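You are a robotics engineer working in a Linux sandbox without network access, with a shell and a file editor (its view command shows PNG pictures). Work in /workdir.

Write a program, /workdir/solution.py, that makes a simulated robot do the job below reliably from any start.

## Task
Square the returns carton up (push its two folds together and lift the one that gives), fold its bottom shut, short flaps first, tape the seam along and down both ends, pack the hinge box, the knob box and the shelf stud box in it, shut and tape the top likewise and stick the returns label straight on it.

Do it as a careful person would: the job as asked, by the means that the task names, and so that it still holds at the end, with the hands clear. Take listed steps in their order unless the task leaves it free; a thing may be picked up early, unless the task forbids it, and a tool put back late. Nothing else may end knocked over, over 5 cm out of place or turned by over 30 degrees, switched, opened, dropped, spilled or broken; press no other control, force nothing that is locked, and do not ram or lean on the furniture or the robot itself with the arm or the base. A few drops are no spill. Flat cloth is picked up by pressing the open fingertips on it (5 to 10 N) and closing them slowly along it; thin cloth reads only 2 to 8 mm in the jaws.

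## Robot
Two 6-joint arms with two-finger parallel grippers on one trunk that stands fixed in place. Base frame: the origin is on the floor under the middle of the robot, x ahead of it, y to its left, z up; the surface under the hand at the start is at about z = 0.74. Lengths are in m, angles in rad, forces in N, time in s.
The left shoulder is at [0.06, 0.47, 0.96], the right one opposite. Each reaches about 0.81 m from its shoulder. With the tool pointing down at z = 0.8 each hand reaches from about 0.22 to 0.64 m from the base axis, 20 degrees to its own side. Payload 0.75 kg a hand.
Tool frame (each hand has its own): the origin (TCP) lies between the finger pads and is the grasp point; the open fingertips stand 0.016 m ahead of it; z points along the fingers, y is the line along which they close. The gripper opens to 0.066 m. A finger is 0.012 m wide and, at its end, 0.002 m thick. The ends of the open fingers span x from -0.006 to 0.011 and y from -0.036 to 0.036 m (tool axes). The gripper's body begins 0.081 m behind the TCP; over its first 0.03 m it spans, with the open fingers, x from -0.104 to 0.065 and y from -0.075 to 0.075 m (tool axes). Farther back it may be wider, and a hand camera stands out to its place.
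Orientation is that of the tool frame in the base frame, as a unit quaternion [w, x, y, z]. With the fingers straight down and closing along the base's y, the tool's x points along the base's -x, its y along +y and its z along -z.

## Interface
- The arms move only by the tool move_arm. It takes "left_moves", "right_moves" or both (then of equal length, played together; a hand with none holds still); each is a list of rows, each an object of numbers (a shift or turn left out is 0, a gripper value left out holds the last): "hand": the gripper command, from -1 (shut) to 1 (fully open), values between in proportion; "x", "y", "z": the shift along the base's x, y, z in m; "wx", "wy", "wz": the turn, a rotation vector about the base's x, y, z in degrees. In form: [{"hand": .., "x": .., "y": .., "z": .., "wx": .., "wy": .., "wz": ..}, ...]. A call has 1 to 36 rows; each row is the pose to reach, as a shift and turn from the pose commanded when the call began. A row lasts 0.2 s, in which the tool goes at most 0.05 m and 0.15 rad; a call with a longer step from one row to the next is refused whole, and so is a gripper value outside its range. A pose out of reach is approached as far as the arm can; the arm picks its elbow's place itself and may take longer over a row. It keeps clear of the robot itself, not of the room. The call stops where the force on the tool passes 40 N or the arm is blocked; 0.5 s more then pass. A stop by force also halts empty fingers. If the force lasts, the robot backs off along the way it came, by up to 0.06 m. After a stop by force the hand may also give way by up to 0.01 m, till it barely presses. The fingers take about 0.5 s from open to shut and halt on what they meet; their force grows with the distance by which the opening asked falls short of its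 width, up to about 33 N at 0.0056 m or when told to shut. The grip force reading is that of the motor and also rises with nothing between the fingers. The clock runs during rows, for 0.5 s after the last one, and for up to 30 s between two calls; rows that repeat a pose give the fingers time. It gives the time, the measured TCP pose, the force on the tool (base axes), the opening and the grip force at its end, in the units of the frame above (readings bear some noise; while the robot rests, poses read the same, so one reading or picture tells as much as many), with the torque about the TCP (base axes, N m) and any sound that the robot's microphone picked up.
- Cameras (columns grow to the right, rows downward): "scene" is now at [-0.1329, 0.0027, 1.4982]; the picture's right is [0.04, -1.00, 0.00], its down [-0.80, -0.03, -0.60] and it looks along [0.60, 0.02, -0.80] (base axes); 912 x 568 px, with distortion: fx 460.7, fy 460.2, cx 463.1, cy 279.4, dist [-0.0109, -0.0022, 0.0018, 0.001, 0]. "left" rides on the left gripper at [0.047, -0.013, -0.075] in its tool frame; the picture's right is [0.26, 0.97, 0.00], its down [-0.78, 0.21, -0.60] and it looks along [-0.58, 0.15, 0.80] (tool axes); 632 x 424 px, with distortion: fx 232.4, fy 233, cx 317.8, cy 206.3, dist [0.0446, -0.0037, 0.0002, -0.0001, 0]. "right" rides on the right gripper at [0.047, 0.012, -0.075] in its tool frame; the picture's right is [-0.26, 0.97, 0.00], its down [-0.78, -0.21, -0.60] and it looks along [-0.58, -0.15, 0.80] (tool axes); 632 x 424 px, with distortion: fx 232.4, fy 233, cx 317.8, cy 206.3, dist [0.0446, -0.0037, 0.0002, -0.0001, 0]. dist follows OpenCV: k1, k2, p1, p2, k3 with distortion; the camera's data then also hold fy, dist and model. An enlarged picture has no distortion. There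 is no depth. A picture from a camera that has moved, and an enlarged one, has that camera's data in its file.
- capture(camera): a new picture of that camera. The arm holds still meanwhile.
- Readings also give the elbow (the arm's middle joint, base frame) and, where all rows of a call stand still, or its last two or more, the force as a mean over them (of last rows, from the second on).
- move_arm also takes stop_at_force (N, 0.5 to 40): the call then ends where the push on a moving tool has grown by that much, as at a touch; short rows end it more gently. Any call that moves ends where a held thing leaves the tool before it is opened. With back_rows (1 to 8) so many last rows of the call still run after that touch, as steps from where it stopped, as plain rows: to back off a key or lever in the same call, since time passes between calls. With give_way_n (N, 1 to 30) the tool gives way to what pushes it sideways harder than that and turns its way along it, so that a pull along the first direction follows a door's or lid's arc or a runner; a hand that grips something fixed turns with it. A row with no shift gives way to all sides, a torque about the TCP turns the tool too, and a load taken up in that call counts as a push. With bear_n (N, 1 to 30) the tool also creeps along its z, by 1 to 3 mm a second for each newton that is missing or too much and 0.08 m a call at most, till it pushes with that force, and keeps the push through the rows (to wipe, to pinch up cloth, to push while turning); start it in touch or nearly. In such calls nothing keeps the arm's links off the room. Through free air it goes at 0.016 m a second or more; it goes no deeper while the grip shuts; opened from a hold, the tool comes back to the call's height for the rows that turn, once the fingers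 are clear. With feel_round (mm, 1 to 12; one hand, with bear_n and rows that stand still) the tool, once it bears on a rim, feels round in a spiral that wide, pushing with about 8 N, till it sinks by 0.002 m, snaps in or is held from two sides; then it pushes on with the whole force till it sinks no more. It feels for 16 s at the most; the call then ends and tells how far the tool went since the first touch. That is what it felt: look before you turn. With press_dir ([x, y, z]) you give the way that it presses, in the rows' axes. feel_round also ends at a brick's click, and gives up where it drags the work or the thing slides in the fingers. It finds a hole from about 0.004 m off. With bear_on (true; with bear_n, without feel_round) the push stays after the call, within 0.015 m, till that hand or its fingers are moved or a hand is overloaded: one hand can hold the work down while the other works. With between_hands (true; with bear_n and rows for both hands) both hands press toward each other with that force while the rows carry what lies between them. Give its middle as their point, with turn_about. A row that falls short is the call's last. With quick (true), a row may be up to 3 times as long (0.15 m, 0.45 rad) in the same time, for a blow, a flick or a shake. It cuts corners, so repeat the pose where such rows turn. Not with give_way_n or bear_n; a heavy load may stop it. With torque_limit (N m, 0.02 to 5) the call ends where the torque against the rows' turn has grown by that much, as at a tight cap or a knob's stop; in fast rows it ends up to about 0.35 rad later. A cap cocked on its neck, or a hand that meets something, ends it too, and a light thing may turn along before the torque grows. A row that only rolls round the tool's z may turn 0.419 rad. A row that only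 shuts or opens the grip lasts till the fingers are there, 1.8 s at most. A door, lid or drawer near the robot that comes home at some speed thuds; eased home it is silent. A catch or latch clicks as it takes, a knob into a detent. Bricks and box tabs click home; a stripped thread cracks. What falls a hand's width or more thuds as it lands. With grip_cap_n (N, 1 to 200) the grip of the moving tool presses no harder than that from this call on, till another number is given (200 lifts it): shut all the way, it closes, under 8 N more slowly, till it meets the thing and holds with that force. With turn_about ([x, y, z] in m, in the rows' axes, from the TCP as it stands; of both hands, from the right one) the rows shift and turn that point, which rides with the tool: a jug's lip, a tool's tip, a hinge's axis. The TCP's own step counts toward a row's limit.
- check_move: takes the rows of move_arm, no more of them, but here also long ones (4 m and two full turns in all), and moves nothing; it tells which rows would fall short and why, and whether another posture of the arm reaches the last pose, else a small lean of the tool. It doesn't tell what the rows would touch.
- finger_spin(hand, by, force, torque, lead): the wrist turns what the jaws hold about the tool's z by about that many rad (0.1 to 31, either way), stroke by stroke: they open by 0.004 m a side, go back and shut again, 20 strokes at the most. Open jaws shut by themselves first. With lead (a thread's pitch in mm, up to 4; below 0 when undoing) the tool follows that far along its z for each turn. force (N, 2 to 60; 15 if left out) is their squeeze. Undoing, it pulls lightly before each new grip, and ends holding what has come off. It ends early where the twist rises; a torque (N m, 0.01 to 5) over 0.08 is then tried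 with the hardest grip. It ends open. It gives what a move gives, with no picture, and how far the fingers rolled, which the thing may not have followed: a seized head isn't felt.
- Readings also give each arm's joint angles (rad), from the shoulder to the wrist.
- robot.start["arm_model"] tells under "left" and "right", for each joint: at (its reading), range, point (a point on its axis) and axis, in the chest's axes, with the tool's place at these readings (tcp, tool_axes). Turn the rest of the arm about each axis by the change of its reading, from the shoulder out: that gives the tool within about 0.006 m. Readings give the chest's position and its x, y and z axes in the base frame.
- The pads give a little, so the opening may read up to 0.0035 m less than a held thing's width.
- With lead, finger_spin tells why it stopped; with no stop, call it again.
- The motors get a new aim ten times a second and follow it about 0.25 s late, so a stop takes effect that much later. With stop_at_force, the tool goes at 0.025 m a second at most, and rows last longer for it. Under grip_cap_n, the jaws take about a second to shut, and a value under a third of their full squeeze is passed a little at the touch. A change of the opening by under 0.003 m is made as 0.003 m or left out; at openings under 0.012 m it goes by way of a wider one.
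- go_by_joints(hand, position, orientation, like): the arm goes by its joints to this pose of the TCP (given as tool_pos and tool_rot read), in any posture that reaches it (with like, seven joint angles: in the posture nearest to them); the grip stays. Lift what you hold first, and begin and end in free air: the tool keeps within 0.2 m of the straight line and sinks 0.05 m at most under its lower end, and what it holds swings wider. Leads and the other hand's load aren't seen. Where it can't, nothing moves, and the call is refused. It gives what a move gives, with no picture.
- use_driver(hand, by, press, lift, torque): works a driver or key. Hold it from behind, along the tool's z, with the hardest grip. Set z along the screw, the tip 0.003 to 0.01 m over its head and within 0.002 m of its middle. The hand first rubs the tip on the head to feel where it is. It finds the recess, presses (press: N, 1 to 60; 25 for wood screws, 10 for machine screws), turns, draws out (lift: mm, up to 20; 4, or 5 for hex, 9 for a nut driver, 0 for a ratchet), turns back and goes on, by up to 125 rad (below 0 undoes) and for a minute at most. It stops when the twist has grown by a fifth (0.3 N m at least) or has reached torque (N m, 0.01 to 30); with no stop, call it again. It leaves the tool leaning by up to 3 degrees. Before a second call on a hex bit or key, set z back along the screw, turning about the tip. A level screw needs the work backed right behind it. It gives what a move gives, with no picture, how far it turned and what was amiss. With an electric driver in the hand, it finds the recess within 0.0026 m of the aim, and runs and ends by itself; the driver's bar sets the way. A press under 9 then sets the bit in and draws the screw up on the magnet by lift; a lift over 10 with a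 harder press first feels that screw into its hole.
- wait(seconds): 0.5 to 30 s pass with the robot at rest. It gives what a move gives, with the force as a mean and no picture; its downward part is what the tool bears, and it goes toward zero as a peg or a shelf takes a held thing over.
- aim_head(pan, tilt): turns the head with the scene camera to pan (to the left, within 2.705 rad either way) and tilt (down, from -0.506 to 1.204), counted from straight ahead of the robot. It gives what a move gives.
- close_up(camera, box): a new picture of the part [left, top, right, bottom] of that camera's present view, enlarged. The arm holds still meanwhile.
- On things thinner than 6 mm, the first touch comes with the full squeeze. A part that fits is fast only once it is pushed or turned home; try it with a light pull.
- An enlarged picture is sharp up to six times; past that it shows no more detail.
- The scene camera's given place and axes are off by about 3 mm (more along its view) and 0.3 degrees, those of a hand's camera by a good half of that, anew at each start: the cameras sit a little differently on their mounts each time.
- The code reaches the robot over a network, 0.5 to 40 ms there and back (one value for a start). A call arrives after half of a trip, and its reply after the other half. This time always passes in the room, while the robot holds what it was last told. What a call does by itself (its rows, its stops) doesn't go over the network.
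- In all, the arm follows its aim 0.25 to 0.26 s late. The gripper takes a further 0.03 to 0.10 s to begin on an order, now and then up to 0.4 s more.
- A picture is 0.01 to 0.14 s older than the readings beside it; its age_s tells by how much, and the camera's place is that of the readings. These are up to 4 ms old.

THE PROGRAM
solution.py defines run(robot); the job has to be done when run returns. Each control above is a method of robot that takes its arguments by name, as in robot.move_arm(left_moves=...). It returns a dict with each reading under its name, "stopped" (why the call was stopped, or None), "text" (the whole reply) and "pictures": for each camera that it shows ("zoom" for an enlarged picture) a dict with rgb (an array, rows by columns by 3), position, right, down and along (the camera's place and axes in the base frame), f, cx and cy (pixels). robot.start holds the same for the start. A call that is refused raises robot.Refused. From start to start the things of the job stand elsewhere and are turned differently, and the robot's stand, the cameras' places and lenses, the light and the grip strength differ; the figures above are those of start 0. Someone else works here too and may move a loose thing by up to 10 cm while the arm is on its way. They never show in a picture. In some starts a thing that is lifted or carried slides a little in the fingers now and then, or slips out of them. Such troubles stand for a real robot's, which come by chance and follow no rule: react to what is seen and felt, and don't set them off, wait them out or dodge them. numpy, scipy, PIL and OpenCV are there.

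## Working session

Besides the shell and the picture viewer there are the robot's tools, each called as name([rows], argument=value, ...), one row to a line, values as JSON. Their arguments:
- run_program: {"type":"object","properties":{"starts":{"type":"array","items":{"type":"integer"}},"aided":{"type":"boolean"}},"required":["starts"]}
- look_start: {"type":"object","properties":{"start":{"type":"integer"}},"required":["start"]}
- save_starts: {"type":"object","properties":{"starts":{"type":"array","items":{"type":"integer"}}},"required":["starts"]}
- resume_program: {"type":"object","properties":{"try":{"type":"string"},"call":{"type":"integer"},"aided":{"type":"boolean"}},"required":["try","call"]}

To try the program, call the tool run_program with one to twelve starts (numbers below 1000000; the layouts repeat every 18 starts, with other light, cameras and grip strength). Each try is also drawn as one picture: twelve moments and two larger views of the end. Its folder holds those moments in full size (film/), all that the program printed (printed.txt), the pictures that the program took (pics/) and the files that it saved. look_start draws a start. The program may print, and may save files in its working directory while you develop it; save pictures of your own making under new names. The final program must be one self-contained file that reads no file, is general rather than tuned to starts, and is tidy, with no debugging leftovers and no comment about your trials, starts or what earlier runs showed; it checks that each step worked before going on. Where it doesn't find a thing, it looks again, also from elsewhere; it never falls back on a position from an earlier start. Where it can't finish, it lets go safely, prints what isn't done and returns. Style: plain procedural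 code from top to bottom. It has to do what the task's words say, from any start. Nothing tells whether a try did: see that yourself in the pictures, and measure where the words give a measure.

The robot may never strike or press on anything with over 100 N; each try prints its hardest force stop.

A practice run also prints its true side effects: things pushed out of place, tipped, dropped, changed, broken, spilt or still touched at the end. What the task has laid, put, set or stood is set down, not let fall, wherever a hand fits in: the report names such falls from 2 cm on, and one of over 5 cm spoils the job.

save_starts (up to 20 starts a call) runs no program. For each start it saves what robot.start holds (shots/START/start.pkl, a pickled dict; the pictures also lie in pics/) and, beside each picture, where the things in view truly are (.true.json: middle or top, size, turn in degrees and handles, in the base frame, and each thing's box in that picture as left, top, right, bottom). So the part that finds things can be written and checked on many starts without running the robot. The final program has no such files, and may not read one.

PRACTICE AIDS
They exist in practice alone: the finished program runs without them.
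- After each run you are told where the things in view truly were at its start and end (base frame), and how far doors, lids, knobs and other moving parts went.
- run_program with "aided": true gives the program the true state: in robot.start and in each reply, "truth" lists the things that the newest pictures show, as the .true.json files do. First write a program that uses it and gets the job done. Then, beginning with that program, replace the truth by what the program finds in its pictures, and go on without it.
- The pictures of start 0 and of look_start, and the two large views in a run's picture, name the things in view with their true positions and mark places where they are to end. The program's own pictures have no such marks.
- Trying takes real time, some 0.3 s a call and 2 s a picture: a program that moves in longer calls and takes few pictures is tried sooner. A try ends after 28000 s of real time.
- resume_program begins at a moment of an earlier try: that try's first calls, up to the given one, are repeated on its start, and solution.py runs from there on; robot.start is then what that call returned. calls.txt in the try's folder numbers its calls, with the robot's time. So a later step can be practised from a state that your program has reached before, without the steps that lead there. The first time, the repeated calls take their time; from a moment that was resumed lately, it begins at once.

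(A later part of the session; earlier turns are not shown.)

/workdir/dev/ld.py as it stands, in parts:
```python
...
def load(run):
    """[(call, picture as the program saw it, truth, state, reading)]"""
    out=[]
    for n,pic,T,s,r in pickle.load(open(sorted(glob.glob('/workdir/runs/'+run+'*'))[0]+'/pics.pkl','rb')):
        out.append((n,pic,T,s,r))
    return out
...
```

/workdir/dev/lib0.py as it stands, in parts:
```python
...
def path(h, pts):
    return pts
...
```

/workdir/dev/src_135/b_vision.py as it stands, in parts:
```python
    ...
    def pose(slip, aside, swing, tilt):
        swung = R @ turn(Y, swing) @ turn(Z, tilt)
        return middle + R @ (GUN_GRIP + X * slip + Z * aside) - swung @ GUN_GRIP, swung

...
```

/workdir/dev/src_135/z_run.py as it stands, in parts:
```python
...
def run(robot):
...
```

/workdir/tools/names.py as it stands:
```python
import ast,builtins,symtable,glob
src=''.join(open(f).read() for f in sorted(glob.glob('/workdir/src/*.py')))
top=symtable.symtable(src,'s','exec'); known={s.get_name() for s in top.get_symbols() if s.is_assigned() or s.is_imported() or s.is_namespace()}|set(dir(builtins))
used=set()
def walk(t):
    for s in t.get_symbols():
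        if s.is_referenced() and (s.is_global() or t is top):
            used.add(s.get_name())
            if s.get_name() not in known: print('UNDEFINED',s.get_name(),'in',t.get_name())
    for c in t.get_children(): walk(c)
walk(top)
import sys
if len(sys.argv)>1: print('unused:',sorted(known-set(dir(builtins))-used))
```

run_program(starts=[2,4,5,6,7,8,10,11,13,15], aided=true)

```text
start 2: the program ran to its end; ended at 1878 s after 1722 calls; force stops 0; side effects: none; picture: runs/138_start2/film.png
truly, at the start (base frame, m): returns carton middle [0.482, -0.081, 0.742], turned -95.0 degrees; hinge box middle [0.424, 0.277, 0.759], turned 153.0 degrees; returns carton inside top [0.437, -0.078, 0.818], turned -95.0 degrees; knob box middle [0.405, 0.121, 0.759], turned -10.0 degrees; shelf stud box middle [0.553, 0.091, 0.754], turned 23.0 degrees; returns label middle [0.602, 0.258, 0.815], turned -66.0 degrees; returns carton back bottom flap middle [0.381, -0.223, 0.751], turned to 0.0 degrees (shut 90.0, open 0.0); returns carton front bottom flap middle [0.393, -0.074, 0.742], turned to 0.0 degrees (shut 90.0, open 0.0); returns carton left bottom flap middle [0.4, -0.039, 0.748], turned to 0.0 degrees (shut 90.0, open 0.0); returns carton back wall middle [0.469, -0.231, 0.751], turned to 178.0 degrees (shut 90.0, open 0.0); returns carton left wall middle [0.485, -0.046, 0.748], turned to 2.0 degrees (shut 90.0, open 0.0); label feeder middle [0.626, 0.268, 0.777], turned -66.0 degrees; returns carton back top flap middle [0.558, -0.238, 0.751], turned to 0.0 degrees (shut 90.0, open 0.0); returns carton left top flap middle [0.569, -0.053, 0.748], turned to 0.0 degrees (shut 90.0, open 0.0); returns carton front top flap middle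 [0.57, -0.088, 0.742], turned to 0.0 degrees (shut 90.0, open 0.0)
truly, at the end (base frame, m): returns carton middle [0.461, 0.081, 0.792], turned -17.0 degrees; knob box middle [0.446, 0.007, 0.801], turned -101.0 degrees; returns label middle [0.449, 0.04, 0.845], turned -107.0 degrees; blue tape gun middle [0.495, -0.453, 0.769], turned 7.0 degrees
truly, parts that move: returns carton back bottom flap turns from 90 (shut) to 0 (open) degrees: 0 at the start, -9.7 to 90.4 on the way, 89.9 at the end; returns carton front bottom flap turns from 90 (shut) to 0 (open) degrees: 0 at the start, -0.1 to 90.4 on the way, 89.9 at the end; returns carton left bottom flap turns from 90 (shut) to 0 (open) degrees: 0 at the start, -8.8 to 150.5 on the way, 89.7 at the end; returns carton back wall turns from 90 (shut) to 0 (open) degrees: 178 at the start, 45 to 178 on the way, 90.4 at the end; returns carton left wall turns from 90 (shut) to 0 (open) degrees: 2 at the start, 2 to 135 on the way, 89.6 at the end; returns carton back top flap turns from 90 (shut) to 0 (open) degrees: 0 at the start, -102 to 90.4 on the way, 90 at the end; returns carton left top flap turns from 90 (shut) to 0 (open) degrees: 0 at the start, -1.4 to 157.1 on the way, 94.7 at the end; returns carton front top flap turns from 90 (shut) to 0 (open) degrees: 0 at the start, -114.6 to 90.4 on the way, 90 at the end
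   MOVED #111 shelf stud box [40. 26.  0.] 0 hand 0.07
   MOVED #112 shelf stud box [40. 26.  0.] 1 hand 0.08
Trying again, because the shelf stud box is not under the hand
The carton is packed, taped and labelled.

start 4: the program ran to its end; ended at 1568 s after 1388 calls; force stops 0; side effects: none; picture: runs/138_start4/film.png
truly, at the start (base frame, m): hinge box middle [0.503, 0.21, 0.759], turned -86.0 degrees; returns carton inside top [0.389, -0.153, 0.818], turned -91.0 degrees; knob box middle [0.385, 0.104, 0.759], turned 10.0 degrees; shelf stud box middle [0.616, 0.061, 0.754], turned -178.0 degrees; returns label middle [0.605, 0.189, 0.815], turned -106.0 degrees; returns carton left bottom flap middle [0.349, -0.117, 0.748], turned to 0.0 degrees (shut 90.0, open 0.0); returns carton front bottom flap middle [0.345, -0.152, 0.742], turned to 0.0 degrees (shut 90.0, open 0.0); returns carton left wall middle [0.434, -0.118, 0.748], turned to 2.0 degrees (shut 90.0, open 0.0); returns carton back bottom flap middle [0.343, -0.302, 0.751], turned to 0.0 degrees (shut 90.0, open 0.0); returns carton left top flap middle [0.519, -0.12, 0.748], turned to 0.0 degrees (shut 90.0, open 0.0); returns carton front top flap middle [0.523, -0.155, 0.742], turned to 0.0 degrees (shut 90.0, open 0.0); returns carton back wall middle [0.432, -0.303, 0.751], turned to 178.0 degrees (shut 90.0, open 0.0); returns carton back top flap middle [0.52, -0.305, 0.751], turned to 0.0 degrees (shut 90.0, open 0.0)
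truly, at the end (base frame, m): returns carton middle [0.389, -0.038, 0.792], turned 162.0 degrees; knob box middle [0.41, 0.034, 0.801], turned 72.0 degrees; returns label middle [0.444, 0.059, 0.845], turned -109.0 degrees; blue tape gun middle [0.512, -0.515, 0.769], turned 9.0 degrees
truly, parts that move: returns carton left bottom flap turns from 90 (shut) to 0 (open) degrees: 0 at the start, -8.5 to 151.2 on the way, 89.7 at the end; returns carton front bottom flap turns from 90 (shut) to 0 (open) degrees: 0 at the start, -0.4 to 90.4 on the way, 90 at the end; returns carton left wall turns from 90 (shut) to 0 (open) degrees: 2 at the start, 2 to 135 on the way, 90.1 at the end; returns carton back bottom flap turns from 90 (shut) to 0 (open) degrees: 0 at the start, -6.8 to 90.4 on the way, 90 at the end; returns carton left top flap turns from 90 (shut) to 0 (open) degrees: 0 at the start, -1.1 to 156.2 on the way, 94.4 at the end; returns carton front top flap turns from 90 (shut) to 0 (open) degrees: 0 at the start, -117.9 to 90.4 on the way, 90 at the end; returns carton back wall turns from 90 (shut) to 0 (open) degrees: 178 at the start, 45 to 178 on the way, 89.9 at the end; returns carton back top flap turns from 90 (shut) to 0 (open) degrees: 0 at the start, -112.9 to 90.4 on the way, 90.3 at the end
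Trying again, because I cannot find the carton
The carton is packed, taped and labelled.

start 5: the program ran to its end; ended at 1171 s after 984 calls; force stops 0; side effects: none; picture: runs/138_start5/film.png
truly, at the start (base frame, m): hinge box middle [0.448, 0.242, 0.759], turned 179.0 degrees; returns carton inside top [0.463, -0.145, 0.818], turned -100.0 degrees; knob box middle [0.351, 0.072, 0.759], turned 33.0 degrees; shelf stud box middle [0.526, 0.04, 0.754], turned 158.0 degrees; returns label middle [0.585, 0.174, 0.815], turned -97.0 degrees; returns carton left bottom flap middle [0.429, -0.103, 0.748], turned to 0.0 degrees (shut 90.0, open 0.0); returns carton front bottom flap middle [0.419, -0.137, 0.742], turned to 0.0 degrees (shut 90.0, open 0.0); returns carton back bottom flap middle [0.394, -0.285, 0.751], turned to 0.0 degrees (shut 90.0, open 0.0); returns carton left wall middle [0.513, -0.118, 0.748], turned to 2.0 degrees (shut 90.0, open 0.0); returns carton right bottom flap middle [0.392, -0.32, 0.744], turned to -0.0 degrees (shut 90.0, open 0.0); returns carton back wall middle [0.482, -0.3, 0.751], turned to 178.0 degrees (shut 90.0, open 0.0); returns carton left top flap middle [0.596, -0.132, 0.748], turned to 0.0 degrees (shut 90.0, open 0.0); returns carton front top flap middle [0.594, -0.167, 0.742], turned to 0.0 degrees (shut 90.0, open 0.0); returns carton back top flap middle [0.569, -0.315, 0.751], turned to 0.0 degrees (shut 90.0, open 0.0)
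truly, at the end (base frame, m): returns carton middle [0.428, -0.066, 0.792], turned 171.0 degrees; knob box middle [0.444, 0.004, 0.802], turned 80.0 degrees; returns label middle [0.585, 0.174, 0.815], turned -97.0 degrees; blue tape gun middle [0.523, -0.556, 0.769], turned 36.0 degrees
truly, parts that move: returns carton left bottom flap turns from 90 (shut) to 0 (open) degrees: 0 at the start, -8.5 to 143.6 on the way, 89.7 at the end; returns carton front bottom flap turns from 90 (shut) to 0 (open) degrees: 0 at the start, -1.3 to 90.3 on the way, 90 at the end; returns carton back bottom flap turns from 90 (shut) to 0 (open) degrees: 0 at the start, -10.7 to 90.3 on the way, 90 at the end; returns carton left wall turns from 90 (shut) to 0 (open) degrees: 2 at the start, 2 to 135 on the way, 90.5 at the end; returns carton right bottom flap turns from 90 (shut) to 0 (open) degrees: -0 at the start, -10.6 to 151.9 on the way, 89.7 at the end; returns carton back wall turns from 90 (shut) to 0 (open) degrees: 178 at the start, 45 to 178 on the way, 89.5 at the end; returns carton left top flap turns from 90 (shut) to 0 (open) degrees: 0 at the start, -1.5 to 157.4 on the way, 95.7 at the end; returns carton front top flap turns from 90 (shut) to 0 (open) degrees: 0 at the start, -110.5 to 90.3 on the way, 90.3 at the end
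   MOVED #648 shelf stud box [-77.  -6.   0.] 0 hand 0.08
Trying again, because the shelf stud box is not under the hand
   STOP #946 stopped in row 5 (right hand): the arm was blocked; the commanded pose is now the measured one
Trying again, because an arm was stopped on its way
Trying again, because a finger has landed on the tape gun
Stopped, because a finger has landed on the tape gun. Not done: taping its top, labelling it.

start 6: the program ran to its end; ended at 1473 s after 1315 calls; force stops 0; side effects: none; picture: runs/138_start6/film.png
truly, at the start (base frame, m): returns carton middle [0.424, -0.061, 0.742], turned -84.0 degrees; hinge box middle [0.448, 0.281, 0.759], turned -33.0 degrees; returns carton inside top [0.38, -0.066, 0.818], turned -84.0 degrees; knob box middle [0.37, 0.113, 0.759], turned 163.0 degrees; shelf stud box middle [0.526, 0.162, 0.754], turned 54.0 degrees; returns label middle [0.557, 0.31, 0.815], turned -95.0 degrees; returns carton front bottom flap middle [0.336, -0.071, 0.742], turned to 0.0 degrees (shut 90.0, open 0.0); returns carton left bottom flap middle [0.336, -0.036, 0.748], turned to 0.0 degrees (shut 90.0, open 0.0); returns carton left wall middle [0.42, -0.026, 0.748], turned to 2.0 degrees (shut 90.0, open 0.0); returns carton back bottom flap middle [0.353, -0.22, 0.751], turned to 0.0 degrees (shut 90.0, open 0.0); label feeder middle [0.583, 0.308, 0.777], turned -95.0 degrees; returns carton back wall middle [0.441, -0.21, 0.751], turned to 178.0 degrees (shut 90.0, open 0.0); returns carton left top flap middle [0.504, -0.017, 0.748], turned to 0.0 degrees (shut 90.0, open 0.0); returns carton front top flap middle [0.512, -0.051, 0.742], turned to 0.0 degrees (shut 90.0, open 0.0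); returns carton back top flap middle [0.529, -0.2, 0.751], turned to 0.0 degrees (shut 90.0, open 0.0); blue tape gun middle [0.436, -0.401, 0.769], turned 14.0 degrees
truly, at the end (base frame, m): returns carton middle [0.381, -0.068, 0.792], turned 166.0 degrees; knob box middle [0.397, 0.003, 0.801], turned -105.0 degrees; returns label middle [0.409, 0.034, 0.845], turned -103.0 degrees; blue tape gun middle [0.438, -0.408, 0.769], turned 17.0 degrees
truly, parts that move: returns carton front bottom flap turns from 90 (shut) to 0 (open) degrees: 0 at the start, -0.1 to 90.4 on the way, 90 at the end; returns carton left bottom flap turns from 90 (shut) to 0 (open) degrees: 0 at the start, -9.4 to 152 on the way, 89.7 at the end; returns carton left wall turns from 90 (shut) to 0 (open) degrees: 2 at the start, 2 to 135 on the way, 91 at the end; returns carton back bottom flap turns from 90 (shut) to 0 (open) degrees: 0 at the start, -11.9 to 90.4 on the way, 90 at the end; returns carton back wall turns from 90 (shut) to 0 (open) degrees: 178 at the start, 45 to 178 on the way, 89 at the end; returns carton left top flap turns from 90 (shut) to 0 (open) degrees: 0 at the start, -1.4 to 157.3 on the way, 95.2 at the end; returns carton front top flap turns from 90 (shut) to 0 (open) degrees: 0 at the start, -112.6 to 90.3 on the way, 90.2 at the end; returns carton back top flap turns from 90 (shut) to 0 (open) degrees: 0 at the start, -115.7 to 90.4 on the way, 90.2 at the end
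   STOP #703 stopped in row 1 (left hand): the held thing left the tool; the commanded pose is now the measured one
Trying again, because an arm was stopped on its way
The carton is packed, taped and labelled.

start 7: the program ran to its end; ended at 1690 s after 1479 calls; force stops 1, the hardest at 40 N; side effects: none; picture: runs/138_start7/film.png
truly, at the start (base frame, m): returns carton middle [0.456, -0.183, 0.742], turned -58.0 degrees; hinge box middle [0.47, 0.157, 0.759], turned 29.0 degrees; returns carton inside top [0.419, -0.207, 0.818], turned -58.0 degrees; knob box middle [0.495, 0.004, 0.759], turned 178.0 degrees; shelf stud box middle [0.642, -0.072, 0.754], turned 24.0 degrees; returns label middle [0.66, 0.116, 0.815], turned -66.0 degrees; returns carton front bottom flap middle [0.381, -0.231, 0.742], turned to 0.0 degrees (shut 90.0, open 0.0); returns carton left bottom flap middle [0.366, -0.199, 0.748], turned to 0.0 degrees (shut 90.0, open 0.0); returns carton left wall middle [0.438, -0.154, 0.748], turned to 2.0 degrees (shut 90.0, open 0.0); returns carton back bottom flap middle [0.461, -0.358, 0.751], turned to 0.0 degrees (shut 90.0, open 0.0); returns carton back wall middle [0.536, -0.31, 0.751], turned to 178.0 degrees (shut 90.0, open 0.0); returns carton left top flap middle [0.51, -0.108, 0.748], turned to 0.0 degrees (shut 90.0, open 0.0); returns carton front top flap middle [0.532, -0.136, 0.742], turned to 0.0 degrees (shut 90.0, open 0.0); returns carton back top flap middle [0.611, -0.263, 0.751], turned to 0.0 degrees (shut 90.0, open 0.0); label feeder middle [0.684, 0.127, 0.777], turned -66.0 degrees
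truly, at the end (base frame, m): returns carton middle [0.429, -0.108, 0.793], turned 152.0 degrees; knob box middle [0.469, -0.031, 0.801], turned -114.0 degrees; returns label middle [0.478, 0.005, 0.845], turned -115.0 degrees; blue tape gun middle [0.577, -0.597, 0.769], turned -9.0 degrees
truly, parts that move: returns carton front bottom flap turns from 90 (shut) to 0 (open) degrees: 0 at the start, 0 to 90.4 on the way, 89.9 at the end; returns carton left bottom flap turns from 90 (shut) to 0 (open) degrees: 0 at the start, -8.9 to 151.1 on the way, 89.7 at the end; returns carton left wall turns from 90 (shut) to 0 (open) degrees: 2 at the start, 2 to 135 on the way, 89.9 at the end; returns carton back bottom flap turns from 90 (shut) to 0 (open) degrees: 0 at the start, -8.5 to 90.4 on the way, 89.9 at the end; returns carton back wall turns from 90 (shut) to 0 (open) degrees: 178 at the start, 45 to 178 on the way, 90.1 at the end; returns carton left top flap turns from 90 (shut) to 0 (open) degrees: 0 at the start, -1.4 to 156.2 on the way, 94.3 at the end; returns carton front top flap turns from 90 (shut) to 0 (open) degrees: 0 at the start, -99 to 90.6 on the way, 90 at the end; returns carton back top flap turns from 90 (shut) to 0 (open) degrees: 0 at the start, -104.1 to 90.4 on the way, 90.1 at the end
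   MOVED #87 knob box [-29.  49.   0.] 1 hand 0.06
   MOVED #88 knob box [-15.  25.   0.] -1 hand 0.09
Trying again, because the fingertip has missed the knob box
Trying again, because an arm falls short
Trying again, because an arm falls short
   STOP #1372 stopped in row 1 (left hand): the force on the tool passed its limit at 40 N (the readings are from after the stop); the commanded pose 
Trying again, because the fingers have missed the label
Trying again, because the fingers have missed the label
The carton is packed, taped and labelled.

start 8: the program ran to its end; ended at 1810 s after 1675 calls; force stops 3, the hardest at 56 N; side effects: none; picture: runs/138_start8/film.png
truly, at the start (base frame, m): returns carton middle [0.421, -0.145, 0.742], turned -117.0 degrees; hinge box middle [0.334, 0.161, 0.759], turned -1.0 degrees; returns carton inside top [0.381, -0.125, 0.818], turned -117.0 degrees; knob box middle [0.467, 0.048, 0.759], turned -174.0 degrees; shelf stud box middle [0.596, -0.041, 0.754], turned -97.0 degrees; returns label middle [0.574, 0.117, 0.815], turned -91.0 degrees; returns carton back wall middle [0.353, -0.279, 0.751], turned to 178.0 degrees (shut 90.0, open 0.0); returns carton back bottom flap middle [0.274, -0.239, 0.751], turned to 0.0 degrees (shut 90.0, open 0.0); returns carton back top flap middle [0.432, -0.319, 0.751], turned to 0.0 degrees (shut 90.0, open 0.0); returns carton front bottom flap middle [0.342, -0.105, 0.742], turned to 0.0 degrees (shut 90.0, open 0.0); returns carton left wall middle [0.437, -0.114, 0.748], turned to 2.0 degrees (shut 90.0, open 0.0); returns carton left bottom flap middle [0.361, -0.076, 0.748], turned to 0.0 degrees (shut 90.0, open 0.0); returns carton front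 top flap middle [0.5, -0.186, 0.742], turned to 0.0 degrees (shut 90.0, open 0.0); returns carton left top flap middle [0.513, -0.153, 0.748], turned to 0.0 degrees (shut 90.0, open 0.0); label feeder middle [0.6, 0.117, 0.777], turned -91.0 degrees; leaflet middle [0.749, -0.246, 0.873], turned -89.0 degrees
truly, at the end (base frame, m): returns carton middle [0.35, -0.075, 0.866], turned -18.0 degrees; hinge box middle [0.341, 0.4, 0.759], turned -149.0 degrees; returns carton inside top [0.374, -0.002, 0.911], turned -18.0 degrees; knob box middle [0.463, 0.381, 0.759], turned 63.0 degrees; shelf stud box middle [0.287, 0.212, 0.754], turned -91.0 degrees; returns label middle [0.574, 0.117, 0.815], turned -91.0 degrees; blue tape gun middle [0.528, -0.568, 0.769], turned 1.0 degrees
truly, parts that move: returns carton back wall turns from 90 (shut) to 0 (open) degrees: 178 at the start, 45 to 178 on the way, 92.4 at the end; returns carton back bottom flap turns from 90 (shut) to 0 (open) degrees: 0 at the start, -8 to 90.4 on the way, 90.1 at the end; returns carton back top flap turns from 90 (shut) to 0 (open) degrees: 0 at the start, -1.7 to 5.7 on the way, 0.2 at the end; returns carton front bottom flap turns from 90 (shut) to 0 (open) degrees: 0 at the start, -1.9 to 90.4 on the way, 89.3 at the end; returns carton left wall turns from 90 (shut) to 0 (open) degrees: 2 at the start, 2 to 135 on the way, 87.6 at the end; returns carton left bottom flap turns from 90 (shut) to 0 (open) degrees: 0 at the start, -4.1 to 150.1 on the way, 90.3 at the end; returns carton front top flap turns from 90 (shut) to 0 (open) degrees: 0 at the start, -1.2 to 7.5 on the way, -0.1 at the end; returns carton left top flap turns from 90 (shut) to 0 (open) degrees: 0 at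 the start, -2 to 0.3 on the way, -1 at the end
rm was blocked (hand on something outside); the commanded pose is now the measured one
   STOP #262 stopped in row 14 (right hand): the arm was blocked (hand on something outside); the commanded pose is now the measured one
Trying again, because the folds do not give
Trying again, because the fingers have missed the handle of the tape gun
   STOP #1525 stopped in row 1 (right hand): the force on the tool passed its limit at 40 N (the readings are from after the stop); the commanded pose
Trying again, because the fingers have missed the handle of the tape gun
Stopped, because the tape has gaps. Not done: taping its bottom, packing the boxes, folding its top shut, taping its top, labelling it.

start 10: the program ran to its end; ended at 1602 s after 1424 calls; force stops 0; side effects: none; picture: runs/138_start10/film.png
truly, at the start (base frame, m): returns carton middle [0.397, -0.164, 0.742], turned -112.0 degrees; hinge box middle [0.38, 0.108, 0.759], turned -76.0 degrees; returns carton inside top [0.355, -0.148, 0.818], turned -112.0 degrees; knob box middle [0.25, 0.039, 0.759], turned 84.0 degrees; shelf stud box middle [0.529, -0.006, 0.754], turned 94.0 degrees; returns label middle [0.47, 0.125, 0.815], turned -90.0 degrees; returns carton left wall middle [0.409, -0.131, 0.748], turned to 2.0 degrees (shut 90.0, open 0.0); label feeder middle [0.496, 0.125, 0.777], turned -90.0 degrees; returns carton back wall middle [0.342, -0.303, 0.751], turned to 178.0 degrees (shut 90.0, open 0.0); returns carton front bottom flap middle [0.314, -0.131, 0.742], turned to 0.0 degrees (shut 90.0, open 0.0); returns carton left bottom flap middle [0.33, -0.1, 0.748], turned to 0.0 degrees (shut 90.0, open 0.0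); returns carton left top flap middle [0.488, -0.162, 0.748], turned to 0.0 degrees (shut 90.0, open 0.0); returns carton front top flap middle [0.479, -0.196, 0.742], turned to 0.0 degrees (shut 90.0, open 0.0); returns carton back bottom flap middle [0.259, -0.271, 0.751], turned to 0.0 degrees (shut 90.0, open 0.0); returns carton back top flap middle [0.424, -0.336, 0.751], turned to 0.0 degrees (shut 90.0, open 0.0); leaflet middle [0.719, -0.25, 0.873], turned -90.0 degrees
truly, at the end (base frame, m): returns carton middle [0.387, -0.118, 0.792], turned 163.0 degrees; knob box middle [0.404, -0.044, 0.801], turned -104.0 degrees; returns label middle [0.422, -0.009, 0.846], turned -105.0 degrees; blue tape gun middle [0.391, -0.577, 0.769], turned 11.0 degrees
truly, parts that move: returns carton left wall turns from 90 (shut) to 0 (open) degrees: 2 at the start, 2 to 135 on the way, 87.8 at the end; returns carton back wall turns from 90 (shut) to 0 (open) degrees: 178 at the start, 45 to 178 on the way, 92.2 at the end; returns carton front bottom flap turns from 90 (shut) to 0 (open) degrees: 0 at the start, -0.3 to 90.4 on the way, 90 at the end; returns carton left bottom flap turns from 90 (shut) to 0 (open) degrees: 0 at the start, -10 to 150 on the way, 89.7 at the end; returns carton left top flap turns from 90 (shut) to 0 (open) degrees: 0 at the start, -1.6 to 158.1 on the way, 95.8 at the end; returns carton front top flap turns from 90 (shut) to 0 (open) degrees: 0 at the start, -106.9 to 90.5 on the way, 90.1 at the end; returns carton back bottom flap turns from 90 (shut) to 0 (open) degrees: 0 at the start, -8.9 to 90.4 on the way, 90 at the end; returns carton back top flap turns from 90 (shut) to 0 (open) degrees: 0 at the start, -98.9 to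 90.4 on the way, 90.2 at the end
   MOVED #95 hinge box [-32.   3.   0.] 6 hand 0.05
   STOP #802 stopped in row 3 (left hand): the held thing left the tool; the commanded pose is now the measured one
Trying again, because the shelf stud box has slipped
The carton is packed, taped and labelled.

start 11: the program ran to its end; ended at 1496 s after 1304 calls; force stops 0; side effects: none; picture: runs/138_start11/film.png
truly, at the start (base frame, m): returns carton middle [0.401, -0.153, 0.742], turned -97.0 degrees; hinge box middle [0.317, 0.29, 0.759], turned 82.0 degrees; returns carton inside top [0.357, -0.148, 0.818], turned -97.0 degrees; knob box middle [0.358, 0.055, 0.759], turned -103.0 degrees; shelf stud box middle [0.482, 0.039, 0.754], turned -87.0 degrees; returns label middle [0.587, 0.115, 0.815], turned -79.0 degrees; returns carton left bottom flap middle [0.321, -0.108, 0.748], turned to 0.0 degrees (shut 90.0, open 0.0); returns carton front bottom flap middle [0.313, -0.143, 0.742], turned to 0.0 degrees (shut 90.0, open 0.0); returns carton left wall middle [0.405, -0.118, 0.748], turned to 2.0 degrees (shut 90.0, open 0.0); returns carton back bottom flap middle [0.296, -0.292, 0.751], turned to 0.0 degrees (shut 90.0, open 0.0); returns carton back wall middle [0.384, -0.302, 0.751], turned to 178.0 degrees (shut 90.0, open 0.0); returns carton left top flap middle [0.489, -0.128, 0.748], turned to 0.0 degrees (shut 90.0, open 0.0); returns carton front top flap middle [0.489, -0.163, 0.742], turned to 0.0 degrees (shut 90.0, open 0.0); returns carton back top flap middle [0.472, -0.312, 0.751], turned to 0.0 degrees (shut 90.0, open 0.0); label feeder middle [0.613, 0.12, 0.777], turned -79.0 degrees
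truly, at the end (base frame, m): returns carton middle [0.386, -0.103, 0.792], turned 160.0 degrees; knob box middle [0.408, -0.042, 0.802], turned -106.0 degrees; returns label middle [0.425, 0.001, 0.846], turned -107.0 degrees; blue tape gun middle [0.495, -0.576, 0.769], turned 31.0 degrees
truly, parts that move: returns carton left bottom flap turns from 90 (shut) to 0 (open) degrees: 0 at the start, -10.8 to 151.2 on the way, 89.7 at the end; returns carton front bottom flap turns from 90 (shut) to 0 (open) degrees: 0 at the start, -0.8 to 90.4 on the way, 90 at the end; returns carton left wall turns from 90 (shut) to 0 (open) degrees: 2 at the start, 2 to 135 on the way, 89.2 at the end; returns carton back bottom flap turns from 90 (shut) to 0 (open) degrees: 0 at the start, -10.2 to 90.4 on the way, 90 at the end; returns carton back wall turns from 90 (shut) to 0 (open) degrees: 178 at the start, 45 to 178 on the way, 90.8 at the end; returns carton left top flap turns from 90 (shut) to 0 (open) degrees: 0 at the start, -1.4 to 158.7 on the way, 96 at the end; returns carton front top flap turns from 90 (shut) to 0 (open) degrees: 0 at the start, -117.8 to 90.6 on the way, 90.2 at the end; returns carton back top flap turns from 90 (shut) to 0 (open) degrees: 0 at the start, -110.2 to 90.5 on the way, 90.2 at the end
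   MOVED #58 knob box [52. 25.  0.] 1 hand 0.07
   MOVED #59 knob box [12.  6.  0.] -1 hand 0.09
Trying again, because the knob box is not under the hand
The carton is packed, taped and labelled.

start 13: the program ran to its end; ended at 1694 s after 1527 calls; force stops 5, the hardest at 41 N; side effects: none; picture: runs/138_start13/film.png
truly, at the start (base frame, m): returns carton middle [0.365, -0.175, 0.742], turned -90.0 degrees; hinge box middle [0.338, 0.192, 0.759], turned 38.0 degrees; returns carton inside top [0.32, -0.175, 0.818], turned -90.0 degrees; knob box middle [0.248, 0.045, 0.759], turned 26.0 degrees; shelf stud box middle [0.505, 0.011, 0.754], turned 27.0 degrees; returns label middle [0.47, 0.125, 0.815], turned -90.0 degrees; returns carton left bottom flap middle [0.28, -0.14, 0.748], turned to 0.0 degrees (shut 90.0, open 0.0); returns carton front bottom flap middle [0.276, -0.175, 0.742], turned to 0.0 degrees (shut 90.0, open 0.0); returns carton left wall middle [0.365, -0.14, 0.748], turned to 2.0 degrees (shut 90.0, open 0.0); returns carton back bottom flap middle [0.276, -0.325, 0.751], turned to 0.0 degrees (shut 90.0, open 0.0); returns carton left top flap middle [0.45, -0.14, 0.748], turned to 0.0 degrees (shut 90.0, open 0.0); returns carton back wall middle [0.365, -0.325, 0.751], turned to 178.0 degrees (shut 90.0, open 0.0); returns carton front top flap middle [0.454, -0.175, 0.742], turned to 0.0 degrees (shut 90.0, open 0.0); label feeder middle [0.496, 0.125, 0.777], turned -90.0 degrees; returns carton back top flap middle [0.454, -0.325, 0.751], turned to 0.0 degrees (shut 90.0, open 0.0)
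truly, at the end (base frame, m): returns carton middle [0.383, -0.121, 0.792], turned 160.0 degrees; knob box middle [0.401, -0.056, 0.802], turned 74.0 degrees; returns label middle [0.421, -0.018, 0.845], turned -109.0 degrees; blue tape gun middle [0.386, -0.588, 0.769], turned 9.0 degrees
truly, parts that move: returns carton left bottom flap turns from 90 (shut) to 0 (open) degrees: 0 at the start, -7.5 to 151 on the way, 89.7 at the end; returns carton front bottom flap turns from 90 (shut) to 0 (open) degrees: 0 at the start, -0.2 to 90.4 on the way, 90 at the end; returns carton left wall turns from 90 (shut) to 0 (open) degrees: 2 at the start, 2 to 135 on the way, 87.5 at the end; returns carton back bottom flap turns from 90 (shut) to 0 (open) degrees: 0 at the start, -7.2 to 90.4 on the way, 90 at the end; returns carton left top flap turns from 90 (shut) to 0 (open) degrees: 0 at the start, -1.4 to 157.8 on the way, 95.6 at the end; returns carton back wall turns from 90 (shut) to 0 (open) degrees: 178 at the start, 45 to 178 on the way, 92.5 at the end; returns carton front top flap turns from 90 (shut) to 0 (open) degrees: 0 at the start, -117.4 to 90.4 on the way, 90.3 at the end; returns carton back top flap turns from 90 (shut) to 0 (open) degrees: 0 at the start, -110 to 90.3 on the way, 90.1 at the end
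m after the stop); the commanded pose i
   STOP #250 stopped in row 1 (left hand): the force on the tool passed its limit at 40 N (the readings are from after the stop); the commanded pose i
   STOP #263 stopped in row 2 (right hand): the arm was blocked (hand on something outside); the commanded pose is now the measured one
   STOP #265 stopped in row 12 (right hand): the arm was blocked (hand on something outside); the commanded pose is now the measured one
Trying again, because the folds do not give
   STOP #349 stopped in row 1 (left hand): the force on the tool passed its limit at 40 N (the readings are from after the stop); the commanded pose i
The carton is packed, taped and labelled.

start 15: the program ran to its end; ended at 1485 s after 1315 calls; force stops 1, the hardest at 40 N; side effects: none; picture: runs/138_start15/film.png
truly, at the start (base frame, m): returns carton middle [0.487, -0.051, 0.742], turned -94.0 degrees; hinge box middle [0.426, 0.257, 0.759], turned 18.0 degrees; returns carton inside top [0.443, -0.049, 0.818], turned -94.0 degrees; knob box middle [0.371, 0.374, 0.759], turned -42.0 degrees; shelf stud box middle [0.45, 0.124, 0.754], turned 58.0 degrees; returns label middle [0.54, 0.332, 0.815], turned -80.0 degrees; returns carton left bottom flap middle [0.405, -0.011, 0.748], turned to 0.0 degrees (shut 90.0, open 0.0); returns carton front bottom flap middle [0.399, -0.046, 0.742], turned to 0.0 degrees (shut 90.0, open 0.0); returns carton back bottom flap middle [0.389, -0.195, 0.751], turned to 0.0 degrees (shut 90.0, open 0.0); returns carton left wall middle [0.489, -0.016, 0.748], turned to 2.0 degrees (shut 90.0, open 0.0); label feeder middle [0.566, 0.337, 0.777], turned -80.0 degrees; returns carton back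 wall middle [0.478, -0.201, 0.751], turned to 178.0 degrees (shut 90.0, open 0.0); returns carton left top flap middle [0.574, -0.022, 0.748], turned to 0.0 degrees (shut 90.0, open 0.0); returns carton front top flap middle [0.576, -0.057, 0.742], turned to 0.0 degrees (shut 90.0, open 0.0)
truly, at the end (base frame, m): returns carton middle [0.393, -0.034, 0.792], turned 162.0 degrees; returns carton inside top [0.417, 0.039, 0.748], turned 162.0 degrees; knob box middle [0.416, 0.033, 0.801], turned -104.0 degrees; returns label middle [0.429, 0.066, 0.845], turned -107.0 degrees; blue tape gun middle [0.52, -0.47, 0.769], turned -13.0 degrees
truly, parts that move: returns carton left bottom flap turns from 90 (shut) to 0 (open) degrees: 0 at the start, -8 to 140.5 on the way, 89.7 at the end; returns carton front bottom flap turns from 90 (shut) to 0 (open) degrees: 0 at the start, 0 to 90.3 on the way, 89.9 at the end; returns carton back bottom flap turns from 90 (shut) to 0 (open) degrees: 0 at the start, -9.6 to 90.3 on the way, 89.9 at the end; returns carton left wall turns from 90 (shut) to 0 (open) degrees: 2 at the start, 2 to 135 on the way, 90.7 at the end; returns carton back wall turns from 90 (shut) to 0 (open) degrees: 178 at the start, 45 to 178 on the way, 89.3 at the end; returns carton left top flap turns from 90 (shut) to 0 (open) degrees: 0 at the start, -1.4 to 155.5 on the way, 94.2 at the end; returns carton front top flap turns from 90 (shut) to 0 (open) degrees: 0 at the start, -108.4 to 90.3 on the way, 90 at the end; returns carton right bottom flap turns from 90 (shut) to 0 (open) degrees: -0 at the start, -7.9 to 143.3 on the way, 89.7 at the end
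   STOP #166 stopped in row 2 (right hand): the force on the tool passed its limit at 40 N (the readings are from after the stop); the commanded pose 
The carton is packed, taped and labelled.
```

```bash
cd /workdir; cp -r src dev/src_138; ls runs/138_start2/film | tail -4; python3 - <<'P'
import sys; sys.path.insert(0,'dev')
from ld import *
out=[]
for s in (2,4,6,7,10,11,13,15):
    it=load('138_start%d/'%s)[-1] if 0 else pickle.load(open('runs/138_start%d/pics.pkl'%s,'rb'))[-2]
    a=cv2.imdecode(it[1]['rgb'],1)[...,::-1]; h,w=a.shape[:2]; a=a[h//8:h*7//8,w//4:w*3//4]; out.append(cv2.resize(a,(330,310),interpolation=cv2.INTER_AREA))
cv2.imwrite('m.png',np.vstack([np.hstack(out[:4]),np.hstack(out[4:])]))
P
```

```text
08_962s.png
09_1204s.png
10_1641s.png
11_1878s.png
```

View /workdir/m.png

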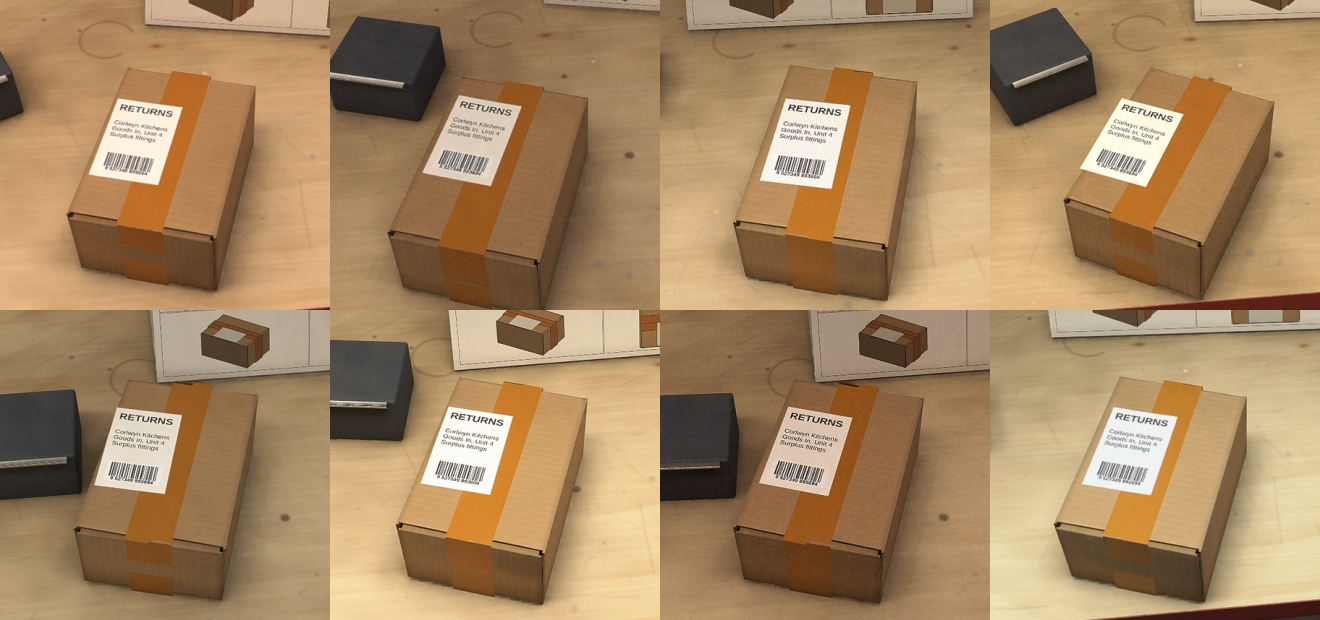

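```bash
cd /workdir && python3 - <<'P'
import cv2,pickle,numpy as np
a=cv2.imread('runs/138_start6/film.png'); print(a.shape)
h,w=a.shape[:2]
L=pickle.load(open('runs/135_start12/pics.pkl','rb')); it=[i for i in L if i[0]==612][0]
b=cv2.imdecode(it[1]['rgb'],1)[...,::-1]; print(b.shape); b=b[:200,520:]
b=cv2.resize(b,None,fx=2,fy=2,interpolation=cv2.INTER_CUBIC)
c=a[int(h*0.6):]; c=cv2.resize(c,(1300,int(c.shape[0]*1300/w)),interpolation=cv2.INTER_AREA)
o=np.zeros((c.shape[0]+400,1300,3),np.uint8); o[:c.shape[0]]=c; o[c.shape[0]:,:b.shape[1]]=b
cv2.imwrite('m.png',o)
P
```

```text
(1000, 1280, 3)
(572, 912, 3)
```

View /workdir/m.png

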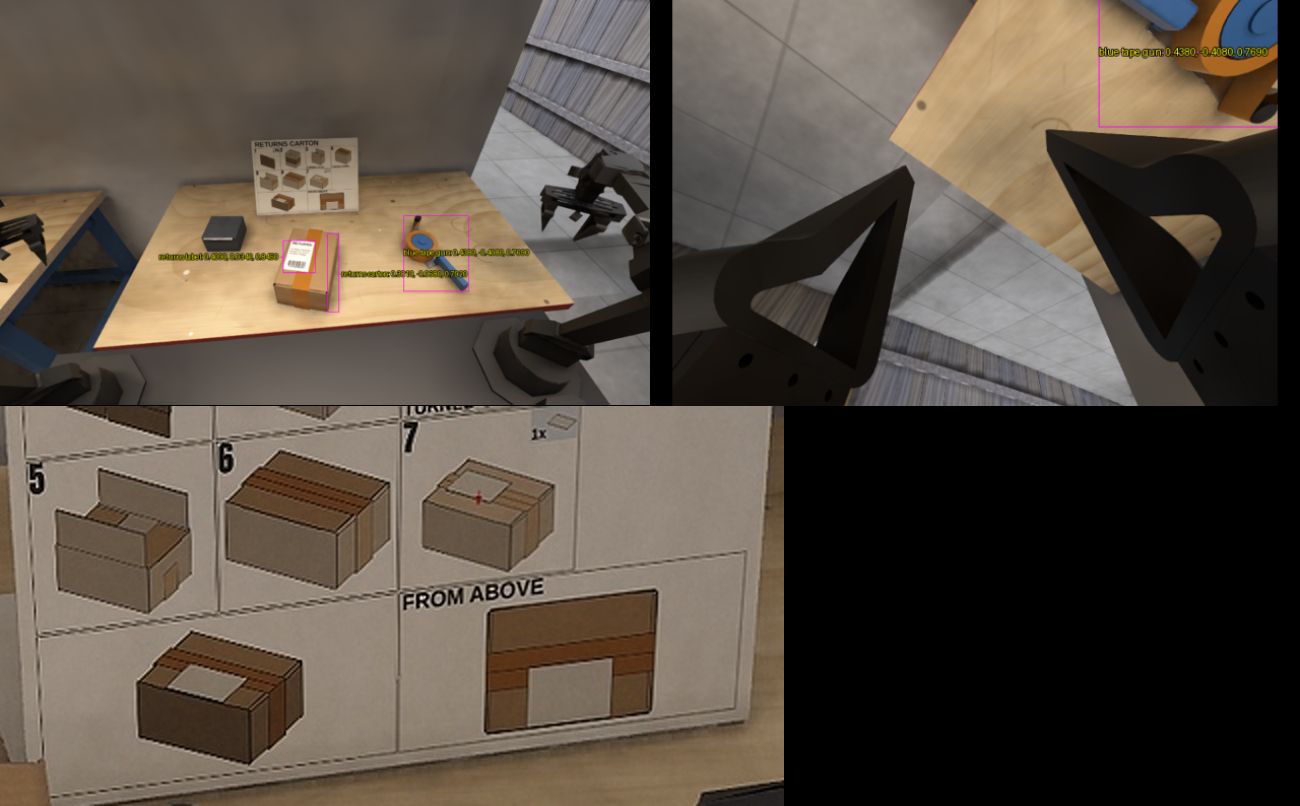

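```bash
cd /workdir && cat > e.sh <<'E'
#!/bin/bash
# e.sh run... : events only, with the MARK before each
cd /workdir; for r in "$@"; do echo "== $r"; grep -E 'MARK|MOVED|Try|STOP|SHORT|approach|SOUND|Stopped|refused' runs/$r/log.txt | sed 's/  */ /g; s/\[ /[/g; s/ real=[0-9]*//; s/ t\[[^]]*\]//; s/ th[0-9].*//; s/array//g; s/np.float64//g; s/\(\.[0-9]\{3\}\)[0-9]*/\1/g; s/ hand out of reach, approached as far as the arm can: row [0-9]*//; s/; the commanded pose.*//; s/(the readings.*//; s/stopped in //; s/the force on the tool passed its limit at//; s/Trying again, because/TRY/' | cut -c1-${W:-130} | awk '/^MARK/{m=$2":"$3; next}{if(m!="")printf "[%s] ", m; m=""; print}'; done
E
chmod +x e.sh; ./e.sh 138_start{4,5,7,8,13,15}
```

```text
== 138_start4
[926:take_gun] TRY I cannot find the carton
== 138_start5
[646:spread_flaps]  MOVED #648 shelf stud box [-77. -6. 0.] 0 hand 0.08
TRY the shelf stud box is not under the hand
[858:take_gun]  STOP #946 row 5 (right hand): the arm was blocked
TRY an arm was stopped on its way
[955:put_gun_back] TRY a finger has landed on the tape gun
Stopped, because a finger has landed on the tape gun. Not done: taping its top, labelling it.
== 138_start7
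[85:shift_box]  MOVED #87 knob box [-29. 49. 0.] 1 hand 0.06
 MOVED #88 knob box [-15. 25. 0.] -1 hand 0.09
TRY the fingertip has missed the knob box
[953:fold_long]  SHORT #958 right (row 33: joint 5 at its end (1 is at the shoulder); short by 0.011 m and 0.14 rad)
 SHORT #960 right (row 1: joint 5 at its end (1 is at the shoulder); short by 0.005 m and 0.087 rad)
 SHORT #962 right (row 1: joint 5 at its end (1 is at the shoulder); short by 0.005 m and 0.087 rad)
TRY an arm falls short
[1153:arrange]  SHORT #1167 right (row 30: joint 5 at its end (1 is at the shoulder); short by 0.006 m and 0.07 rad)
 SHORT #1169 right (row 1: joint 5 at its end (1 is at the shoulder); short by 0.007 m and 0.087 rad)
 SHORT #1171 right (row 1: joint 5 at its end (1 is at the shoulder); short by 0.008 m and 0.087 rad)
TRY an arm falls short
[1364:arrange]  STOP #1372 row 1 (left hand):  40 N 
TRY the fingers have missed the label
TRY the fingers have missed the label
== 138_start8
[123:shift_box]  MOVED #128 shelf stud box [-17. 13. 0.] -1 hand 0.07
 MOVED #129 shelf stud box [-31. 26. 0.] -1 hand 0.07
TRY the shelf stud box is not under the hand
[178:shift_box]  STOP #191 row 3 (right hand):  56 N 
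[216:drag_flat]  STOP #246 row 1 (left hand):  40 N 
 STOP #260 row 2 (right hand): the arm was blocked (hand on something outside)
 STOP #262 row 14 (right hand): the arm was blocked (hand on something outside)
TRY the folds do not give
[446:fold_long] TRY the fingers have missed the handle of the tape gun
[1510:arrange]  STOP #1525 row 1 (right hand):  40 N 
TRY the fingers have missed the handle of the tape gun
[1668:arrange] Stopped, because the tape has gaps. Not done: taping its bottom, packing the boxes, folding its top shut, taping its top, labellin
== 138_start13
[147:drag_flat]  STOP #172 row 1 (left hand):  40 N 
 STOP #179 row 1 (left hand):  41 N 
 STOP #192 row 2 (right hand): the arm was blocked (hand on something outside)
 STOP #194 row 12 (right hand): the arm was blocked (hand on something outside)
TRY the folds do not give
[218:drag_flat]  STOP #243 row 1 (left hand):  40 N 
 STOP #250 row 1 (left hand):  40 N 
 STOP #263 row 2 (right hand): the arm was blocked (hand on something outside)
 STOP #265 row 12 (right hand): the arm was blocked (hand on something outside)
TRY the folds do not give
[323:drag_flat]  STOP #349 row 1 (left hand):  40 N 
== 138_start15
[134:drag_flat]  STOP #166 row 2 (right hand):  40 N 
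```

```bash
cd /workdir && ./b.sh -r 138_start13 147 -r 138_start8 216 '
V["keep"]=1
def brief():
    c=T.get("returns carton"); return (str(np.round((vec(*c["centre"])-S["carton"][0])*1000).astype(int))+" %.0f t%.0f "%(c["yaw"],c["tilt"]) if c else "")+" ".join("w%.1f" % f["now"] for k, f in T.items() if "left wall" in k)
_ci=close_in
def close_in(u):
    _ci(u); hands("closed"); mark("closed"); V["verbose"]=2
_mb=move_both
def move_both(*a,**k):
    peek(0.4); r=_mb(*a,**k); peek(0.4); return r
push_folds()
'
```

```text
built
```

resume_program(try="138_start13", call=147, aided=true)

```text
start 13: the program ran to its end; ended at 213 s after 35 calls; force stops 0; side effects: none; picture: runs/139_start13/film.png
truly, at the start (base frame, m): returns carton middle [0.365, -0.175, 0.742], turned -90.0 degrees; hinge box middle [0.338, 0.192, 0.759], turned 38.0 degrees; returns carton inside top [0.32, -0.175, 0.818], turned -90.0 degrees; knob box middle [0.248, 0.045, 0.759], turned 26.0 degrees; shelf stud box middle [0.505, 0.011, 0.754], turned 27.0 degrees; returns label middle [0.47, 0.125, 0.815], turned -90.0 degrees; returns carton left bottom flap middle [0.28, -0.14, 0.748], turned to 0.0 degrees (shut 90.0, open 0.0); returns carton front bottom flap middle [0.276, -0.175, 0.742], turned to 0.0 degrees (shut 90.0, open 0.0); returns carton left wall middle [0.365, -0.14, 0.748], turned to 2.0 degrees (shut 90.0, open 0.0); returns carton back bottom flap middle [0.276, -0.325, 0.751], turned to 0.0 degrees (shut 90.0, open 0.0); returns carton left top flap middle [0.45, -0.14, 0.748], turned to 0.0 degrees (shut 90.0, open 0.0); returns carton back wall middle [0.365, -0.325, 0.751], turned to 178.0 degrees (shut 90.0, open 0.0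); returns carton front top flap middle [0.454, -0.175, 0.742], turned to 0.0 degrees (shut 90.0, open 0.0); label feeder middle [0.496, 0.125, 0.777], turned -90.0 degrees; returns carton back top flap middle [0.454, -0.325, 0.751], turned to 0.0 degrees (shut 90.0, open 0.0)
truly, at the end (base frame, m): returns carton middle [0.34, -0.1, 0.742], turned -78.0 degrees; hinge box middle [0.338, 0.192, 0.759], turned 38.0 degrees; returns carton inside top [0.297, -0.109, 0.818], turned -78.0 degrees; knob box middle [0.276, 0.34, 0.759], turned 0.0 degrees; shelf stud box middle [0.516, 0.394, 0.754], turned -110.0 degrees; returns label middle [0.47, 0.125, 0.815], turned -90.0 degrees; returns carton left wall middle [0.328, -0.042, 0.799], turned to 46.1 degrees (shut 90.0, open 0.0); returns carton left bottom flap middle [0.245, -0.06, 0.799], turned to -0.0 degrees (shut 90.0, open 0.0); returns carton left top flap middle [0.411, -0.024, 0.799], turned to -0.0 degrees (shut 90.0, open 0.0); returns carton right wall middle [0.374, -0.26, 0.796], turned to 46.1 degrees (shut 90.0, open 0.0); returns carton right bottom flap middle [0.291, -0.277, 0.796], turned to 0.0 degrees (shut 90.0, open 0.0); returns carton right top flap middle [0.457, -0.242, 0.796], turned to -0.1 degrees (shut 90.0, open 0.0); returns carton front bottom flap middle [0.253, -0.118, 0.742], turned to 0.0 degrees (shut 90.0, open 0.0); returns carton front top flap middle [0.427, -0.081, 0.742], turned to 0.0 degrees (shut 90.0, open 0.0); returns carton back wall middle [0.362, -0.202, 0.854], turned to 133.9 degrees (shut 90.0, open 0.0); returns carton back bottom flap middle [0.275, -0.22, 0.854], turned to -0.0 degrees (shut 90.0, open 0.0)
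truly, parts that move: returns carton left bottom flap turns from 90 (shut) to 0 (open) degrees: 0 at the start, 0 to 0 on the way, -0 at the end; returns carton front bottom flap turns from 90 (shut) to 0 (open) degrees: 0 at the start, 0 to 0 on the way, 0 at the end; returns carton left wall turns from 90 (shut) to 0 (open) degrees: 2 at the start, 2 to 95.5 on the way, 46.1 at the end; returns carton back bottom flap turns from 90 (shut) to 0 (open) degrees: 0 at the start, 0 to 0 on the way, -0 at the end; returns carton left top flap turns from 90 (shut) to 0 (open) degrees: 0 at the start, 0 to 0 on the way, -0 at the end; returns carton back wall turns from 90 (shut) to 0 (open) degrees: 178 at the start, 84.5 to 178 on the way, 133.9 at the end; returns carton front top flap turns from 90 (shut) to 0 (open) degrees: 0 at the start, 0 to 0 on the way, 0 at the end; returns carton back top flap turns from 90 (shut) to 0 (open) degrees: 0 at the start, 0 to 0.5 on the way, 0.5 at the end
```

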